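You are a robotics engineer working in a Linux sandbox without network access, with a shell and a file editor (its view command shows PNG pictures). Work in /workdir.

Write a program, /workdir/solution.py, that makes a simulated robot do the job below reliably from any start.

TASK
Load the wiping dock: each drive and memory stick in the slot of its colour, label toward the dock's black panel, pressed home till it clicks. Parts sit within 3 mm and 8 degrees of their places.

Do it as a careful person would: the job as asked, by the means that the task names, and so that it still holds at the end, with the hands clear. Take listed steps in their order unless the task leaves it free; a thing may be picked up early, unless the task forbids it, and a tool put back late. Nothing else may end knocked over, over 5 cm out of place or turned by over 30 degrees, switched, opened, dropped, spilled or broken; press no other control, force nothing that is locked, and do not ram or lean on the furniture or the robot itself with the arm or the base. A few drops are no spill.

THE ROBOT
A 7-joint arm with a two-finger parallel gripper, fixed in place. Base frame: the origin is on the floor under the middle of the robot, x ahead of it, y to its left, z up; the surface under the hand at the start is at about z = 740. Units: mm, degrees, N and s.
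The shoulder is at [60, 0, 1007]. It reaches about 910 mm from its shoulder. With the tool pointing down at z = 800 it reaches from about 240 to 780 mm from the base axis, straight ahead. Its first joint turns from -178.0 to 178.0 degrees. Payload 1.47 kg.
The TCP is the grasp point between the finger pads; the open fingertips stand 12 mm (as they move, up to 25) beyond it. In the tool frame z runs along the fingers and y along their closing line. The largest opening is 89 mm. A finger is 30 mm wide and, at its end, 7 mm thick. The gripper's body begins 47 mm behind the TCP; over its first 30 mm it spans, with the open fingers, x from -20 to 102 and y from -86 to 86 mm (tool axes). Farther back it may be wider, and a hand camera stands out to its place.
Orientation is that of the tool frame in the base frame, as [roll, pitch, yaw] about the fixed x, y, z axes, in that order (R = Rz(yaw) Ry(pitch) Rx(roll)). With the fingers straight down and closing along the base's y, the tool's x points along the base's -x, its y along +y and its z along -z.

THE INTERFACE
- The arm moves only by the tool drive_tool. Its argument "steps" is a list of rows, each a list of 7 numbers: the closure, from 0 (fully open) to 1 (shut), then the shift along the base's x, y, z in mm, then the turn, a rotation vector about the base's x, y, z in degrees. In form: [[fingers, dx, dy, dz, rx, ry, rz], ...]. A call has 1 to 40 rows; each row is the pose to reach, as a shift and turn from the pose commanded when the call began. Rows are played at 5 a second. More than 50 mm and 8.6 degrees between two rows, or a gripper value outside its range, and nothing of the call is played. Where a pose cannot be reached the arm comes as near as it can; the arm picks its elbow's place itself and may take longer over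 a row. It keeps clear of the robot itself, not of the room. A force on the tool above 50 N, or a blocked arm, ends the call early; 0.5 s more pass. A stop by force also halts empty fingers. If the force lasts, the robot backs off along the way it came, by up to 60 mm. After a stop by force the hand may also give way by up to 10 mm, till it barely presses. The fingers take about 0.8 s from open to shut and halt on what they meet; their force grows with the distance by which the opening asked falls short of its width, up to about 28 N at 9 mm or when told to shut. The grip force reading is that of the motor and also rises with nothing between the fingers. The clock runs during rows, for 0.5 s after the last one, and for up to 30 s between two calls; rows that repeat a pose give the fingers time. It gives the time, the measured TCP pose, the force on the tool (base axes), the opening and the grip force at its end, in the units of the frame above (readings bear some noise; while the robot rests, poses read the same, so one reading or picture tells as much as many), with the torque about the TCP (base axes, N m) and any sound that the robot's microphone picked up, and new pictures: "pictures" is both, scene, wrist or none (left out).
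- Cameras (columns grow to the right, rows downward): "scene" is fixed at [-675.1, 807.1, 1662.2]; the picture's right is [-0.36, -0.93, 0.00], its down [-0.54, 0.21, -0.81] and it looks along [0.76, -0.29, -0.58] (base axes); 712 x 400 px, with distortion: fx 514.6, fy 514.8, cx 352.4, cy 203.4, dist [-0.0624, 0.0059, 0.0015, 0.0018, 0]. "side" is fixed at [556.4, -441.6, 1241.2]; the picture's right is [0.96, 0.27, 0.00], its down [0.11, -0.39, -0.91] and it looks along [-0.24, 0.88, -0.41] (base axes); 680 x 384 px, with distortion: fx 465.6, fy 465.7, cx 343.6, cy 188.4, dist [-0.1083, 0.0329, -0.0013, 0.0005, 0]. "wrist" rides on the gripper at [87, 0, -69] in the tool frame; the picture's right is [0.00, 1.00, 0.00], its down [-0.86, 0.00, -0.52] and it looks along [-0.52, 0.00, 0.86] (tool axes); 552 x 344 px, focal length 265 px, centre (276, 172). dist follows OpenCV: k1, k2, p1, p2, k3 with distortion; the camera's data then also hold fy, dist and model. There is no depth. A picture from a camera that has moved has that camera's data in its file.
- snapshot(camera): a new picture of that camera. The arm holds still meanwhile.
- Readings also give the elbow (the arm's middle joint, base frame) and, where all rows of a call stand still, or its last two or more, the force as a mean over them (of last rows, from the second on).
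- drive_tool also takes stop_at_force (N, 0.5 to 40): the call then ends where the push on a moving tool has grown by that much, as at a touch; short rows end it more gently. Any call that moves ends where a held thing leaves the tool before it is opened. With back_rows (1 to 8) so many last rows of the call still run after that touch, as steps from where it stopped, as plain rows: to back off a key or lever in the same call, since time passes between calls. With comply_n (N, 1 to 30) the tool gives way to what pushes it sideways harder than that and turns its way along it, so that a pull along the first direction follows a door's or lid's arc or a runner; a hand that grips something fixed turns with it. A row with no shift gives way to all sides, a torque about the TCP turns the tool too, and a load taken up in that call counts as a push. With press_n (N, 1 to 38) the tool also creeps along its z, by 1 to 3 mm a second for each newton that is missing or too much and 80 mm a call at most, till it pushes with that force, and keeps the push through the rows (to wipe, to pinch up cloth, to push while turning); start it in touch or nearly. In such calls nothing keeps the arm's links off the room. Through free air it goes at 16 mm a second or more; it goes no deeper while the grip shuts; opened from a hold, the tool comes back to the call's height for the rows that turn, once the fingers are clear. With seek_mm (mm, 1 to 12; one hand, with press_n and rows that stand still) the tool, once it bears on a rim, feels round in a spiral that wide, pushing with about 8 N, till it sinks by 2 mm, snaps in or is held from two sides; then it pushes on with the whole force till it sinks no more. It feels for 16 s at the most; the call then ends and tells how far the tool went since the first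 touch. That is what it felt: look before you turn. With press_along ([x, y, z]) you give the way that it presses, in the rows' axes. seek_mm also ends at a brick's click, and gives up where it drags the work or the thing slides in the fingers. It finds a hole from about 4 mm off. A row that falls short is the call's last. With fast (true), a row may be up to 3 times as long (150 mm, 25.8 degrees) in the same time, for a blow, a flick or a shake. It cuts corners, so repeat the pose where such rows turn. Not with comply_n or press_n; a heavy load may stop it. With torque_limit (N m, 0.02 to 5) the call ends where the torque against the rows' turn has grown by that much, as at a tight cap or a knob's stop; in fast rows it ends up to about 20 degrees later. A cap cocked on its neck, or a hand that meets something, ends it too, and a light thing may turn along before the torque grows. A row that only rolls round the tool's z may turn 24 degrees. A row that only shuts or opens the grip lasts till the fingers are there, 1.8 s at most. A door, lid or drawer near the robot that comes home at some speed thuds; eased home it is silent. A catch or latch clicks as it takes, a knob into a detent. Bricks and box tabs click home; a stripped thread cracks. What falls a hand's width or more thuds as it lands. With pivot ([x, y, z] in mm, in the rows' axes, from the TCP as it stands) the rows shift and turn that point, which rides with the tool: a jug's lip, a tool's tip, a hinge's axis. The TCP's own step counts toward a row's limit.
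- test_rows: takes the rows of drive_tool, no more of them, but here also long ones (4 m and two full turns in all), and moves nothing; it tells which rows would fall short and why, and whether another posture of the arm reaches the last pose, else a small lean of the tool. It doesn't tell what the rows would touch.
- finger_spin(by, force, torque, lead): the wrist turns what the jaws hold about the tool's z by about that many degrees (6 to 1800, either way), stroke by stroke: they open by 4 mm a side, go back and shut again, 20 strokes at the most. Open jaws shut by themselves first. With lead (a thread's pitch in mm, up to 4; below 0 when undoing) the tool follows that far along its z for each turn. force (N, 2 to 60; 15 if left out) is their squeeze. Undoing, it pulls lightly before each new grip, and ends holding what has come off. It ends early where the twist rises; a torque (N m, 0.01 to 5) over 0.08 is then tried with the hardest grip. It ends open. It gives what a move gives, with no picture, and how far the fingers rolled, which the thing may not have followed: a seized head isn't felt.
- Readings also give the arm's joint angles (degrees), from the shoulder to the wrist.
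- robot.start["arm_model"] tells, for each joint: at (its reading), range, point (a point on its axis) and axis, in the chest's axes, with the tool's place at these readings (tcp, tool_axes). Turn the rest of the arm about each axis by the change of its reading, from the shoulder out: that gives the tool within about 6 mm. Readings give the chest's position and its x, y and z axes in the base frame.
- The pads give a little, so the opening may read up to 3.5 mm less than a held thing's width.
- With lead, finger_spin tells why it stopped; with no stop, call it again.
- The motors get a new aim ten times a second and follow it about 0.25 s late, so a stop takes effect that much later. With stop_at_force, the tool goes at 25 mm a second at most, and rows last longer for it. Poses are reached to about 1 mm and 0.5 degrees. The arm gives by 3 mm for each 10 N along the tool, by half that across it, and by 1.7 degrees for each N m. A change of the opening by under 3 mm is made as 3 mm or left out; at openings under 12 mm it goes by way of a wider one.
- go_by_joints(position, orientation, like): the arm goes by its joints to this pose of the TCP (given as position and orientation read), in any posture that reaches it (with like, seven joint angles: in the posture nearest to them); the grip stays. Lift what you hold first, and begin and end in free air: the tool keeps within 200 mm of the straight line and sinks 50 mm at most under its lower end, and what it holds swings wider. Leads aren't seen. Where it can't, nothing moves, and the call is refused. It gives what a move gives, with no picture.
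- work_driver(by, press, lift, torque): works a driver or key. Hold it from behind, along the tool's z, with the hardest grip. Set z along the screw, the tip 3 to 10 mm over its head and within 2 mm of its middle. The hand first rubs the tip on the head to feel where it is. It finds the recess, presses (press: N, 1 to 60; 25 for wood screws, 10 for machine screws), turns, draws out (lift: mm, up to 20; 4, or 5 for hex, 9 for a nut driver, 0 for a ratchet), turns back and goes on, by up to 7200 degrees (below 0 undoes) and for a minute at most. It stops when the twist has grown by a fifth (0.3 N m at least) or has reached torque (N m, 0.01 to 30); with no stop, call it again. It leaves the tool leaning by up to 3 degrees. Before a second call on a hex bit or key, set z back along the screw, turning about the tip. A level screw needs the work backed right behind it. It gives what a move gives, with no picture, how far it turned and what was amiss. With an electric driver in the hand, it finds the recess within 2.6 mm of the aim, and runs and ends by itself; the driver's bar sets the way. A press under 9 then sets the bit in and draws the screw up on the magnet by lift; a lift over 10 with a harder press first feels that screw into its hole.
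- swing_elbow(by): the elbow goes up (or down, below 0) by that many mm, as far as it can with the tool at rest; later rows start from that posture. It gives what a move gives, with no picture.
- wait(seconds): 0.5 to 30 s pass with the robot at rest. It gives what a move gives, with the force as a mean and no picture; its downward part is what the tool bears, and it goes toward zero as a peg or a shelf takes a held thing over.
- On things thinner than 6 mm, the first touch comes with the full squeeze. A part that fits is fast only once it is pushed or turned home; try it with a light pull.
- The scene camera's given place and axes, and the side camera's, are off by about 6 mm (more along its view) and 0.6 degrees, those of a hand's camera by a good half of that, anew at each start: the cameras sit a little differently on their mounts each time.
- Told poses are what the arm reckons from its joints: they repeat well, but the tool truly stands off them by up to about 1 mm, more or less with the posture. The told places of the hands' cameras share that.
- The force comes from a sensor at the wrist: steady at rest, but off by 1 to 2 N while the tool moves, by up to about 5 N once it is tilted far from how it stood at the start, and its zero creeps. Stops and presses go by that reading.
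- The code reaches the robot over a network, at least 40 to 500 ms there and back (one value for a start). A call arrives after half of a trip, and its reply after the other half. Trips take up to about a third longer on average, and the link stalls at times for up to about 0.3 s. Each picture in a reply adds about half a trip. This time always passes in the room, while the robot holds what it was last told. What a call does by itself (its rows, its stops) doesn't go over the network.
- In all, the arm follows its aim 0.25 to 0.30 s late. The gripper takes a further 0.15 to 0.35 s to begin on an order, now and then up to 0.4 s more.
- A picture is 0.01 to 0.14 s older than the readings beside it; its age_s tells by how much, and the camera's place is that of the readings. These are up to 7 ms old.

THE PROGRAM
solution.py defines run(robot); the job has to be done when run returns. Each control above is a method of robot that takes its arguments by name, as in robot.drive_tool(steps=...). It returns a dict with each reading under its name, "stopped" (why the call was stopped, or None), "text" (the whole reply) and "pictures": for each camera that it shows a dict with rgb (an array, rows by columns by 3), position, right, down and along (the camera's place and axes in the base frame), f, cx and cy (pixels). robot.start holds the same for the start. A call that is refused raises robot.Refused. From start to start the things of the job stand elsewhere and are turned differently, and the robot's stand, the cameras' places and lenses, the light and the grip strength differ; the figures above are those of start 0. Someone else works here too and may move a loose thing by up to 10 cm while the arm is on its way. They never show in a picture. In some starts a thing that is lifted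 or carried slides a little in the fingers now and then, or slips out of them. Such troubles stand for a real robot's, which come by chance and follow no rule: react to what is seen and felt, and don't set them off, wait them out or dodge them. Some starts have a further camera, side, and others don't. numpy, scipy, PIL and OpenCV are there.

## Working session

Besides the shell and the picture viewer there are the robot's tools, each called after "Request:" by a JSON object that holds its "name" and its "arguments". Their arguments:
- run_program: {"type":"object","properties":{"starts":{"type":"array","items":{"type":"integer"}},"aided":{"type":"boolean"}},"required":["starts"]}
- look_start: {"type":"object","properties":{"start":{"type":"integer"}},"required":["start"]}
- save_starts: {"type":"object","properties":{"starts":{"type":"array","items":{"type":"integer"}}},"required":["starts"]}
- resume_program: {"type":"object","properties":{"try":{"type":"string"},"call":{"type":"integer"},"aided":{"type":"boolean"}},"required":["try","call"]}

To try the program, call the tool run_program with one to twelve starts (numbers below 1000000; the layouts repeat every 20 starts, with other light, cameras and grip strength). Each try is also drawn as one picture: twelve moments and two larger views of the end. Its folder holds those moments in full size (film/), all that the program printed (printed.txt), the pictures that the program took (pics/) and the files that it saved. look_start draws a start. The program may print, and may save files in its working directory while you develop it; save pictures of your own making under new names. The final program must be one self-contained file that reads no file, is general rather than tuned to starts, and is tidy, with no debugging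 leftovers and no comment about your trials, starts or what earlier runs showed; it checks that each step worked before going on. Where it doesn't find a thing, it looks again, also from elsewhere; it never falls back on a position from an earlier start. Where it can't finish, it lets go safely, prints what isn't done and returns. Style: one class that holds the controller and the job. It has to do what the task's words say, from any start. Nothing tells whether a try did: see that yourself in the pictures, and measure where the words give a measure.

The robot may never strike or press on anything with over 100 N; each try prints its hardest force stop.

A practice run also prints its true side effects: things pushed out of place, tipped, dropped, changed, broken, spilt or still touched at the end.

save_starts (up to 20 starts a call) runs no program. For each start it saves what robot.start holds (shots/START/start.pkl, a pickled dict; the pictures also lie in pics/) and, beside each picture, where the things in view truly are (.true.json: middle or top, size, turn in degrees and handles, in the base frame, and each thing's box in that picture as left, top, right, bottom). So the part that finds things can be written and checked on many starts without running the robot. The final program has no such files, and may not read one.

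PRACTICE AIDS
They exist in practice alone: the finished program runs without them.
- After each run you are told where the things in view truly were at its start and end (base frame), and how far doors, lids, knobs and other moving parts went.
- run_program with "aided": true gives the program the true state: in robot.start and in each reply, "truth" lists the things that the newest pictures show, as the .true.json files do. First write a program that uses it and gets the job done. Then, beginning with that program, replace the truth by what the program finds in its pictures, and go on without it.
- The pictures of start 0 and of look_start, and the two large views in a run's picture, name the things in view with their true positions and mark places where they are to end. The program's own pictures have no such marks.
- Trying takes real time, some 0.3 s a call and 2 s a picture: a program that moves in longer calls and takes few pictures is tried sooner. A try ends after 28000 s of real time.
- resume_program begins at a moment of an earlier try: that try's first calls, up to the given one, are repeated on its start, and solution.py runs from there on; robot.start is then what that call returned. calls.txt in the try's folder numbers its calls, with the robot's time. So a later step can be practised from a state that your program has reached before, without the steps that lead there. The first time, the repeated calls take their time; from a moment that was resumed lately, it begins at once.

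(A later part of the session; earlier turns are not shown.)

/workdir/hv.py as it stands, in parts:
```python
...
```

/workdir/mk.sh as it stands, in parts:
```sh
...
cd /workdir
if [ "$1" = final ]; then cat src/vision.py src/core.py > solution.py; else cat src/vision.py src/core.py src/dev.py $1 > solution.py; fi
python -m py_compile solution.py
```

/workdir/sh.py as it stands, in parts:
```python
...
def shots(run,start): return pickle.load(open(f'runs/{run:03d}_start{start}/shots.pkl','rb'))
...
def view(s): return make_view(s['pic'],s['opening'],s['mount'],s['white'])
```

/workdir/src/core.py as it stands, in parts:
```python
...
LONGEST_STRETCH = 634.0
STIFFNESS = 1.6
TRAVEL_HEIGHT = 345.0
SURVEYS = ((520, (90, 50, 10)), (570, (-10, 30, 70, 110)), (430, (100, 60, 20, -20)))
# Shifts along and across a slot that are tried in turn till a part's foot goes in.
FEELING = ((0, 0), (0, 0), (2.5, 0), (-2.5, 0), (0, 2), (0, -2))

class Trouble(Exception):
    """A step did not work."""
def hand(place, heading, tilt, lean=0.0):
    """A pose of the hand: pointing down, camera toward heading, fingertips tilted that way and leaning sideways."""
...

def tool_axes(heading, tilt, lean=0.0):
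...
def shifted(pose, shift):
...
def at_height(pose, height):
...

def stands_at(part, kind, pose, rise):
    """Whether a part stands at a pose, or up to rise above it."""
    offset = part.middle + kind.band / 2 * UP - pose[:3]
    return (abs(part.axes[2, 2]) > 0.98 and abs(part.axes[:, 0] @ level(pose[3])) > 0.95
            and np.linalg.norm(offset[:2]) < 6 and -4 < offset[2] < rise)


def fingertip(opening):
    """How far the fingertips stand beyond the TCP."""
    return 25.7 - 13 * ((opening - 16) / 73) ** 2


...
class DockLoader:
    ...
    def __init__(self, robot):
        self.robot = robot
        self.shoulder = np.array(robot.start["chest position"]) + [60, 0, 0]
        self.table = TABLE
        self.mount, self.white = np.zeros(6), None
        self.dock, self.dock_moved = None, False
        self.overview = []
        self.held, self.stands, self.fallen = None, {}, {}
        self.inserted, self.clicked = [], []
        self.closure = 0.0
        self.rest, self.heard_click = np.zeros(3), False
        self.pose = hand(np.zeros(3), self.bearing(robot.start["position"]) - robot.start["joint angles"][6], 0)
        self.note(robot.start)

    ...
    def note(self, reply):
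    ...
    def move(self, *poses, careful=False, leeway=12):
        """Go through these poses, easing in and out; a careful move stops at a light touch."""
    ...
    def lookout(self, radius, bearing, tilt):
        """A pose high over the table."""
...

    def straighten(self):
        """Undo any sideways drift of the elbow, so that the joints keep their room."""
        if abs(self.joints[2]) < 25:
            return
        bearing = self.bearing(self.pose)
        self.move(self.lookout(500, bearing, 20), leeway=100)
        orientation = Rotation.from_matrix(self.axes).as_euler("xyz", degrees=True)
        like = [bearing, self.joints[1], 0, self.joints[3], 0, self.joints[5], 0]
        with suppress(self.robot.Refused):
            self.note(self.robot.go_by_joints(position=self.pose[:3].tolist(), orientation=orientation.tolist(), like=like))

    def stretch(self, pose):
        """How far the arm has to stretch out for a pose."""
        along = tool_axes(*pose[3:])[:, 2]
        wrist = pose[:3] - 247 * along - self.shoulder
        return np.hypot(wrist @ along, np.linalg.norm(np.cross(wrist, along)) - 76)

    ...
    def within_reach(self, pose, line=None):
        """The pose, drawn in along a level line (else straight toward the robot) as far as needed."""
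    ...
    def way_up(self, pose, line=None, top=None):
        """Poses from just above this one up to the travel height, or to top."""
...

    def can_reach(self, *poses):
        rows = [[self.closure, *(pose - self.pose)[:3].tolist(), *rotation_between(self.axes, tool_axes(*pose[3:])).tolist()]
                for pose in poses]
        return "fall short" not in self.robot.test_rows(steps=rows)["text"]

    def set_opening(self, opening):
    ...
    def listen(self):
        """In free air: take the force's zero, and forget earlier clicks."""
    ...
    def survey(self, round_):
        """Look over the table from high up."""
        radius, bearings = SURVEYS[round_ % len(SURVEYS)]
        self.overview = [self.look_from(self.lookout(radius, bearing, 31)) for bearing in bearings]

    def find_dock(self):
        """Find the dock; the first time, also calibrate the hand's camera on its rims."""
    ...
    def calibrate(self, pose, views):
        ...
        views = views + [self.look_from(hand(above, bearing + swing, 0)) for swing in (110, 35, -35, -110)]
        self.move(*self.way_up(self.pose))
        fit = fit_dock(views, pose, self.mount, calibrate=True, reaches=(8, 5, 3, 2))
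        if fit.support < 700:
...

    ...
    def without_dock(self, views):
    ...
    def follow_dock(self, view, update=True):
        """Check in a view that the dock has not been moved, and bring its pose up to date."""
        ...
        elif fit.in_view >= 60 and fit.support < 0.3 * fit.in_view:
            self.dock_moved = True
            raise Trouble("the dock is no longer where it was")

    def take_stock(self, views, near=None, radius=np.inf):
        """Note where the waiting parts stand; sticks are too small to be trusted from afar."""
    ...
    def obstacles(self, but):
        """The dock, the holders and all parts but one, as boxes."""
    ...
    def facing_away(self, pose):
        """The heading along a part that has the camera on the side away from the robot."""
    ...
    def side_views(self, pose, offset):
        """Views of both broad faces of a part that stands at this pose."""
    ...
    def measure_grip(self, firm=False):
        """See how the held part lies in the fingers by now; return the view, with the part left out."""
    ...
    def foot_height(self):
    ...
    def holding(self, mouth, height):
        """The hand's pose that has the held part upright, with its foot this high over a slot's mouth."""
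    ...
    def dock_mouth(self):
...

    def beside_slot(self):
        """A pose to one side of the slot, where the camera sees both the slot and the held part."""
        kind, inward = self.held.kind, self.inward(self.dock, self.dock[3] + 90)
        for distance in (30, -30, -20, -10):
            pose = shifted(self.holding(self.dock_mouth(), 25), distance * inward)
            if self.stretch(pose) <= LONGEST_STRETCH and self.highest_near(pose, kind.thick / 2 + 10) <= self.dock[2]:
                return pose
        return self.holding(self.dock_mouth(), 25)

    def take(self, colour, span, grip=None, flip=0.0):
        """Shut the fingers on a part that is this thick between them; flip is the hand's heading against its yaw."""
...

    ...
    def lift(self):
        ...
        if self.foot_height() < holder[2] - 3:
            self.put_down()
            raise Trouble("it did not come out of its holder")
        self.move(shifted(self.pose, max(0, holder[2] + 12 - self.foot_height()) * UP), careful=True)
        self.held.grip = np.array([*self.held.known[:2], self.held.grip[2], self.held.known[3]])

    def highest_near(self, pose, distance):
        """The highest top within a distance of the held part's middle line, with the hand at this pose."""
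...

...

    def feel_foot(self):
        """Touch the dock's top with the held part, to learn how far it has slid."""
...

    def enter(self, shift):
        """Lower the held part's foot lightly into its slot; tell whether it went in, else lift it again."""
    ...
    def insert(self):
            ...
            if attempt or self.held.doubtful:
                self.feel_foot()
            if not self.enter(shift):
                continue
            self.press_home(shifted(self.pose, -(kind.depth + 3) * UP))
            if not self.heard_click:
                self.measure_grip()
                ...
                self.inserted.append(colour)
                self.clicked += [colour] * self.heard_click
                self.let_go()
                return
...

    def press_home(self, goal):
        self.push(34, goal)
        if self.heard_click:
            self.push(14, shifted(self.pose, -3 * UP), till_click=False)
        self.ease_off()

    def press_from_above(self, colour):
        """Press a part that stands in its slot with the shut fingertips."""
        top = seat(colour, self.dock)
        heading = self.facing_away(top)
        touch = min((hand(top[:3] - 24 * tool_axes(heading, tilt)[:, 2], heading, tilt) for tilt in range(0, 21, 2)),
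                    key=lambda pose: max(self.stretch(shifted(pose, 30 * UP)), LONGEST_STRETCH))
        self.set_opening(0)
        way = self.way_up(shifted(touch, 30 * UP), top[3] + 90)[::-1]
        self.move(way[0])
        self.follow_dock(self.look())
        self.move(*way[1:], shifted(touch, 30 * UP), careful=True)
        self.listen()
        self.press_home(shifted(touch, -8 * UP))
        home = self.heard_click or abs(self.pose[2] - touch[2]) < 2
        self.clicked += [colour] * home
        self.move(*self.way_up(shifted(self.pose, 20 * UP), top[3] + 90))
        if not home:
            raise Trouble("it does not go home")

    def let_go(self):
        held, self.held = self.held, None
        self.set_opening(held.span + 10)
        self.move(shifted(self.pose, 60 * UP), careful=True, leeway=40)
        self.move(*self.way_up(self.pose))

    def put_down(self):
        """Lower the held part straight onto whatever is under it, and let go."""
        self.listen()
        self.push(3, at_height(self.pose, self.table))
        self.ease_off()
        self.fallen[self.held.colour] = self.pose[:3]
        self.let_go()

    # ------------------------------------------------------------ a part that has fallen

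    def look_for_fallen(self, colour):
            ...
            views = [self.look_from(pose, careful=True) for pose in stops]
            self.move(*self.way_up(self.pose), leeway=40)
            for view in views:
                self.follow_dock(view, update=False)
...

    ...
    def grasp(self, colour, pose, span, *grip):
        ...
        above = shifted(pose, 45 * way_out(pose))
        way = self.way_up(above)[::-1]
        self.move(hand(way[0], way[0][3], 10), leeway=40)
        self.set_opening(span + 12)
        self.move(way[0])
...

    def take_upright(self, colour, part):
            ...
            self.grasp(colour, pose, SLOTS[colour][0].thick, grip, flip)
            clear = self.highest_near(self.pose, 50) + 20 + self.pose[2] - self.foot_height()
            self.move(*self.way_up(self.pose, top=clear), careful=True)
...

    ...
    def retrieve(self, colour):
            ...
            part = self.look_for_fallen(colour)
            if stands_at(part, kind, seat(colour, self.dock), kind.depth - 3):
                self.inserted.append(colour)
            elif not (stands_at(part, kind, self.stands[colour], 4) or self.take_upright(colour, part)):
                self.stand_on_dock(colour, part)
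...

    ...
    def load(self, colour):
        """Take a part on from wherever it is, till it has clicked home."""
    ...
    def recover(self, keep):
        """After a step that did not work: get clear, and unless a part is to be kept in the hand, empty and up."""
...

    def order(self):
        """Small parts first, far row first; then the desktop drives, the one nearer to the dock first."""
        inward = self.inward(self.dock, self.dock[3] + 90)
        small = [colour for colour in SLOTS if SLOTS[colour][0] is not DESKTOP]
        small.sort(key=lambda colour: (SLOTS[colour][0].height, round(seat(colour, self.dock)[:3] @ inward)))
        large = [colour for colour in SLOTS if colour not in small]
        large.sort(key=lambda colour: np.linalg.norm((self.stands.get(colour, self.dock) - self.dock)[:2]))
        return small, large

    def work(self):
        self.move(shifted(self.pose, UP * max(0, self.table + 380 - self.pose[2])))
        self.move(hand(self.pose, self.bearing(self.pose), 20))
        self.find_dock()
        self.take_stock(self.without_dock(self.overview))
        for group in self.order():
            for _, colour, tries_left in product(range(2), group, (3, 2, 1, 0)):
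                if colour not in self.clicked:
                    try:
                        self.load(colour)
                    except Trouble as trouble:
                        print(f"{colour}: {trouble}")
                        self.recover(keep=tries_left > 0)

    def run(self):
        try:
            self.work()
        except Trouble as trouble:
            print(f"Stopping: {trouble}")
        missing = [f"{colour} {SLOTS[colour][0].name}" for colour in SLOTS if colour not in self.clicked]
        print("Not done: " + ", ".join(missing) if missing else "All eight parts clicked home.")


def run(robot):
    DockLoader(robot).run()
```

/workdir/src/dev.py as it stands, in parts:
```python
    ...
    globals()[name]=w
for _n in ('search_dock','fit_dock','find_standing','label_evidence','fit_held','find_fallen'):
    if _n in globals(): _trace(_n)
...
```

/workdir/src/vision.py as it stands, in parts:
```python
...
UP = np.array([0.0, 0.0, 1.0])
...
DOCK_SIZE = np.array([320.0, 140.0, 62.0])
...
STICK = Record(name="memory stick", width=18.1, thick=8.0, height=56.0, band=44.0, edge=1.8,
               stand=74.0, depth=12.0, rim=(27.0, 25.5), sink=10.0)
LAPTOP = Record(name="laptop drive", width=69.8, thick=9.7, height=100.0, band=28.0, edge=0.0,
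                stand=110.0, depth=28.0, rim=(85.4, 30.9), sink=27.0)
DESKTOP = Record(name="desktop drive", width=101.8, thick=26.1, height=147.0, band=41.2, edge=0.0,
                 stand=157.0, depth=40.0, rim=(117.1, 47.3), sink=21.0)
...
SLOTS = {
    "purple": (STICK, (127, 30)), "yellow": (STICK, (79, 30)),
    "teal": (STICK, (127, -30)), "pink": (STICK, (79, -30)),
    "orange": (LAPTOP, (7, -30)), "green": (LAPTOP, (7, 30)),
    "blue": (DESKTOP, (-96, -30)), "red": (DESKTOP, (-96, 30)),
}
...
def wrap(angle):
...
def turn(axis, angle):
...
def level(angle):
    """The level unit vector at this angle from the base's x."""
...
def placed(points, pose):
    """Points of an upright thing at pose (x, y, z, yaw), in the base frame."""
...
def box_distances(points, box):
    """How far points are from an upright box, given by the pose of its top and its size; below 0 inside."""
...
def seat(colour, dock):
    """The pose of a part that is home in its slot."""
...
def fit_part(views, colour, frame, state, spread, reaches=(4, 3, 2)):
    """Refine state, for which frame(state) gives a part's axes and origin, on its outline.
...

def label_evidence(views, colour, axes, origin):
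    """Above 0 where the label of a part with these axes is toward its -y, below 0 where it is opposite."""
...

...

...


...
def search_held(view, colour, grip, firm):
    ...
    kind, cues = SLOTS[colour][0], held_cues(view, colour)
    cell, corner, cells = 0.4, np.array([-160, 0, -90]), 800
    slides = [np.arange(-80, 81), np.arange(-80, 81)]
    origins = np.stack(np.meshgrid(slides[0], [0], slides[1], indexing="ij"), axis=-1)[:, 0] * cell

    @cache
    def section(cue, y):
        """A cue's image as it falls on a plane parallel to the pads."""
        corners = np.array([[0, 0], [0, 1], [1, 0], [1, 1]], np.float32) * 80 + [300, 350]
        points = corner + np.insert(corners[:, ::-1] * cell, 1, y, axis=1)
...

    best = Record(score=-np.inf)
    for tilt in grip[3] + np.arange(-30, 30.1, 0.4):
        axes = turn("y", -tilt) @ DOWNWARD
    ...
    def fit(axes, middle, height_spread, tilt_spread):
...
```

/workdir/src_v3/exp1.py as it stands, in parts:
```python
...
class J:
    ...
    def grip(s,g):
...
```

```bash
cd /workdir && python - <<'EOF'
p='src/core.py'; s=open(p).read()
def rep(a,b,n=1):
    global s
    assert s.count(a)==n,(a,s.count(a)); s=s.replace(a,b)
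def between(a,b,new):
    global s
    i=s.index(a); j=s.index(b,i); s=s[:i]+new+s[j:]
between("    def straighten(self","    def stretch(",'''    def straighten(self, goal=None):
        """Undo any sideways drift of the elbow, so that the joints keep their room; end at goal, a high pose."""
        if goal is None and abs(self.joints[2]) < 25:
            return
        bearing = self.bearing(self.pose if goal is None else goal)
        self.rise()
        self.move(self.lookout(500, bearing, 20), leeway=100)
        goal = self.pose if goal is None else goal
        swing = wrap(bearing - goal[3])
        with suppress(self.robot.Refused):
            self.note(self.robot.go_by_joints(
                position=goal[:3].tolist(), like=[bearing, self.joints[1], 0, self.joints[3], 0, self.joints[5], swing],
                orientation=Rotation.from_matrix(tool_axes(*goal[3:])).as_euler("xyz", degrees=True).tolist()))
            self.pose[3] = bearing - swing + wrap(self.pose[3] - bearing + swing)

''')
rep('''    def can_reach(self''','''    def rise(self):
        if self.pose[2] < self.table + TRAVEL_HEIGHT - 5:
            self.move(*self.way_up(self.pose), leeway=np.inf)

    def can_reach(self''')
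rep('''        radius, bearings = SURVEYS[round_ % len(SURVEYS)]
''','''        radius, bearings = SURVEYS[round_ % len(SURVEYS)]
        self.rise()
''')
rep("        self.move(*self.way_up(self.pose))\n","        self.rise()\n",2)
rep("            self.move(*self.way_up(self.pose), leeway=40)\n","            self.rise()\n")
rep("                self.put_down()\n        self.move(*self.way_up(self.pose), leeway=np.inf)\n","                self.put_down()\n        self.rise()\n")
between("    def beside_slot(","    def take(",'''    def beside_slot(self):
        """A pose over the dock's top, to one side of the slot, where the camera sees both the slot and the held part."""
        inward = self.inward(self.dock, self.dock[3] + 90)
        options = [shifted(self.holding(self.dock_mouth(), 25), distance * inward) for distance in (30, -30, 20)]
        return next((pose for pose in options
                     if self.stretch(pose) <= LONGEST_STRETCH and self.highest_near(pose, 10) <= self.dock[2]), options[-1])

''')
between("    def highest_near(","    def feel_foot(",'''    def highest_near(self, pose, margin):
        """The highest top within a margin of the held part, with the hand at this pose."""
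        kind = self.held.kind
        line = np.linspace((-0.5, 0, 0), (0.5, 0, 0), 9) * kind.width - [self.held.grip[0], 0, 0]
        return max([self.dock[2]] + [box[0][2] for box in self.obstacles(self.held.colour)
                                     if box_distances(placed(line, at_height(pose, box[0][2])), box).min() < kind.thick / 2 + margin])

    def go_low(self, goal, margin):
        """Go to above goal, guarded, with the held part's foot just clear of all that it passes within a margin."""
        heading = self.bearing(goal) + wrap(goal[3] - self.bearing(goal))
        shares = np.linspace(0, 1, int(np.linalg.norm((goal - self.pose)[:2]) / 15 + abs(heading - self.pose[3]) / 5) + 3)

        def way_turning_at(share):
            way = self.pose + shares[:, None] * (goal - self.pose)
            way[:, 3] = np.interp(shares, [share, share + 0.5], [self.pose[3], heading])
            for _ in range(2):
                way = np.array([self.within_reach(pose) for pose in way])
                tops = [self.highest_near(pose, margin) for pose in way]
                way[:, 2] = np.maximum.accumulate(tops[::-1])[::-1] + 25 + self.pose[2] - self.foot_height()
            return way

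        way = min(map(way_turning_at, (0, 0.25, 0.5)), key=lambda way: way[:, 2].sum())
        self.move(*self.way_up(self.pose, self.pose[3], way[0, 2]), *way[1:], careful=True)

    def carry(self):
        """Bring the held part to the dock's end, and from there along the rows of slots to beside its own."""
        along, end = level(self.dock[3]), (DOCK_SIZE[0] + self.held.kind.width) / 2 + 15
        start = np.clip((self.pose - shifted(self.pose, self.dock[:3] - self.pose[:3]))[:3] @ along, -end, end)
        self.go_low(shifted(self.beside_slot(), (start - SLOTS[self.held.colour][1][0]) * along), 25)
        self.follow_dock(self.measure_grip(), update=False)
        self.go_low(self.beside_slot(), 8)

''')
rep("np.clip((self.pose - shifted(self.pose, self.dock[:3] - self.pose[:3]))[:3] @ along, -end, end)","np.clip((self.pose[:3] - self.dock[:3]) @ along, -end, end)")
rep("clear = self.highest_near(self.pose, 50) + 20","clear = self.highest_near(self.pose, 45) + 20")
rep('''                self.feel_foot()
            if not self.enter(shift):
''','''                self.feel_foot()
            if self.held.grip[2] > SHALLOWEST_GRIP:
                break
            if not self.enter(shift):
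''')
rep('''        self.dock_moved = True
        raise Trouble("it does not go into its slot")''','''        raise Trouble("it has to be taken anew")''')
rep("TRAVEL_HEIGHT = 345.0\n","TRAVEL_HEIGHT = 345.0\nSHALLOWEST_GRIP = 15.0\n")
rep("FEELING = ((0, 0), (0, 0), (2.5, 0), (-2.5, 0), (0, 2), (0, -2))","FEELING = ((0, 0), (0, 0), (0, 1.5), (0, -1.5), (2.5, 0), (-2.5, 0))")
rep('''                self.clicked += [colour] * self.heard_click
                self.let_go()''','''                if self.heard_click:
                    self.home.append(colour)
                self.let_go()''')
between("    def press_from_above(","    def let_go(",'''    def press_from_above(self, colour):
        """Press a part that stands in its slot with the shut fingertips."""
        self.set_opening(0)
        top = seat(colour, self.dock)
        views = self.side_views(top, 100)
        part = fit_seated(views, colour, self.dock)
        if part.share < 0.3:
            self.inserted.remove(colour)
            self.fallen[colour] = top[:3]
            raise Trouble("it is not in its slot")
        heading = self.facing_away(top)
        above = min((hand(part.origin + 20 * UP - fingertip(0) * tool_axes(heading, tilt)[:, 2], heading, tilt)
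                     for tilt in range(0, 21, 2)), key=lambda pose: max(self.stretch(pose), LONGEST_STRETCH))
        way = self.way_up(above, heading + 90)[::-1]
        self.move(way[0])
        self.move(*way[1:], above, careful=True)
        self.listen()
        self.press_home(at_height(above, top[2] + 15))
        self.home.append(colour)
        self.move(*self.way_up(shifted(self.pose, 20 * UP), heading + 90))

    def inspect(self):
        """Look at the parts in the dock from both sides; those that are off their seats no longer count as home."""
        self.set_opening(0)
        self.straighten()
        for kind in (DESKTOP, LAPTOP, STICK):
            group = [colour for colour in self.home if SLOTS[colour][0] is kind]
            if group:
                views = self.side_views(np.mean([seat(colour, self.dock) for colour in group], axis=0), 100)
                for colour in group:
                    part = fit_seated(views, colour, self.dock)
                    if part.share < 0.3 or part.offset > 2.5:
                        self.home.remove(colour)

''')
s=s.replace("self.inserted, self.clicked = [], []","self.inserted, self.home = [], []").replace("self.clicked","self.home")
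rep('''        way = self.way_up(above)[::-1]
        self.move(hand(way[0], way[0][3], 10), leeway=40)
''','''        way = self.way_up(above)[::-1]
        self.straighten(self.within_reach(hand(way[0], way[0][3], 10)))
''')
rep('''            if stands_at(part, kind, seat(colour, self.dock), kind.depth - 3):
                self.inserted.append(colour)
            elif not (stands_at(part, kind, self.stands[colour], 4) or''','''            if stands_at(part, seat(colour, self.dock), kind.depth - 3, 20):
                self.inserted.append(colour)
            elif not (stands_at(part, self.stands[colour], 4, 4) or''')
between("def stands_at(","def fingertip(",'''def stands_at(part, pose, rise, lean):
    """Whether a part's foot is where it would be at a pose, or up to rise above, and it leans by less than this."""
    offset = part.origin - pose[:3] + part.size[2] * (UP - part.axes[:, 2])
    return (part.axes[2, 2] > np.cos(np.radians(lean)) and abs(part.axes[:, 0] @ level(pose[3])) > 0.9
            and np.linalg.norm(offset[:2]) < 8 and -5 < offset[2] < rise)


''')
between("    def order(","    def run(self)",'''    def order(self):
        """Small parts first, so that the hand has room: far row first, and in it from the far end.

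        Then the desktop drives, the one that stands nearer to the dock first.
        """
        inward = self.inward(self.dock, self.dock[3] + 90)
        small = [colour for colour in SLOTS if SLOTS[colour][0] is not DESKTOP]
        source = next((self.stands[colour] for colour in small if colour in self.stands), self.dock)
        small.sort(key=lambda colour: (SLOTS[colour][0].height, round(seat(colour, self.dock)[:3] @ inward),
                                       -np.linalg.norm((seat(colour, self.dock) - source)[:2])))
        large = [colour for colour in SLOTS if colour not in small]
        large.sort(key=lambda colour: np.linalg.norm((self.stands.get(colour, self.dock) - self.dock)[:2]))
        return small, large

    def load_all(self, colours):
        for colour, tries_left in product(colours, (3, 2, 1, 0)):
            if colour not in self.home:
                try:
                    self.load(colour)
                except Trouble as trouble:
                    print(f"{colour}: {trouble}")
                    self.recover(keep=tries_left > 0)

    def work(self):
        self.move(shifted(self.pose, UP * max(0, self.table + 380 - self.pose[2])))
        self.move(hand(self.pose, self.bearing(self.pose), 20))
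        self.find_dock()
        self.take_stock(self.without_dock(self.overview))
        small, large = self.order()
        for colours in (2 * small + large, small + large, self.inserted):
            self.load_all(list(colours))
            self.inspect()
            if len(self.home) == len(SLOTS):
                break

''')
open(p,'w').write(s)
p='src/vision.py'; s=open(p).read()
rep('''    cell, corner, cells = 0.4, np.array([-160, 0, -90]), 800
    slides = [np.arange(-80, 81), np.arange(-80, 81)]
    origins = np.stack(np.meshgrid(slides[0], [0], slides[1], indexing="ij"), axis=-1)[:, 0] * cell
''','''    cell, cells, steps = 0.4 if kind is STICK else 0.55, 800, np.arange(-80, 81)
    corner = np.array([-400, 0, -240]) * cell
    origins = np.stack(np.meshgrid(steps, [0], steps, indexing="ij"), axis=-1)[:, 0] * cell
''')
rep("np.float32) * 80 + [300, 350]","np.float32) * 80 + [240, 360]")
rep("for tilt in grip[3] + np.arange(-30, 30.1, 0.4):","for tilt in np.arange(-20, 56, cell):")
rep('''def label_evidence(''','''def fit_seated(views, colour, dock):
    """Where the top of a part that should be in its slot really is, and how far that is from its seat."""
    kind = SLOTS[colour][0]
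    home = seat(colour, dock)

    def frame(state):
        axes = turn("z", home[3]) @ turn("y", state[4])
        return axes, placed(state[:3], home) + kind.height * (axes[:, 2] - UP)

    starts = [[0, 0, rise, 0, np.degrees(aside / kind.height)] for rise, aside in product((0, 5, 10), (0, -6, 6, -12, 12))]
    state, share = max((fit_part(views, colour, frame, start, np.array([1.5, 1.5, 5, 1, 5])) for start in starts),
                       key=lambda fit: fit[1] - 0.005 * abs(fit[0][2]))
    origin = frame(state)[1]
    return Record(origin=origin, share=share, offset=np.linalg.norm(origin - home[:3]))


def label_evidence(''')
s=s.replace('turn("y", state[4])','turn("y", state[3])').replace("[[0, 0, rise, 0, np.degrees","[[0, 0, rise, np.degrees").replace("np.array([1.5, 1.5, 5, 1, 5])","np.array([1.5, 1.5, 5, 5])")
open(p,'w').write(s)
p='src/dev.py'; s=open(p).read()
rep("'find_fallen'):","'find_fallen','fit_seated'):")
open(p,'w').write(s)
EOF
./mk.sh src/exp3.py; OMP_NUM_THREADS=1 python hv.py 13 3:49,51,54 2:97 2>&1 | tail -5; cat > seated.py <<'EOF'
from sh import *
S=shots(int(sys.argv[1]),int(sys.argv[2])); I=[int(i) for i in sys.argv[3:]]; V=[view(S[i]) for i in I]; s=S[I[0]]
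for c in s['loaded']:
    t=time.time(); f=fit_seated(V,c,s['dock']); print(c,(f.origin-seat(c,s['dock'])[:3])@turn('z',s['dock'][3]),round(f.share,2),'%.1fs'%(time.time()-t))
EOF
OMP_NUM_THREADS=1 python seated.py 13 2 100 101
```

```text
3:49 [-18.1   0.1  14.8  24.4] 0.67 1.6s
3:51 [-18.    0.1  18.3  24.3] 0.74 1.2s
3:54 [-17.3   0.1  21.4  24.4] 0.73 1.0s
2:97 [ -0.5   0.5  -3.1 -14.1] 0.76 1.3s
purple [ 20.21  18.01 -46.03] 0.36 0.2s
yellow [-1.57 -1.08 -1.42] 0.13 0.1s
teal [  4.17   0.75 -11.93] 0.56 0.3s
pink [-6.4  -5.24  7.6 ] 0.15 0.2s
green [0. 0. 0.] 0.0 0.0s
orange [15.08 -3.43  5.31] 0.07 0.1s
blue [-11.54  -0.66   1.94] 0.05 0.4s
```

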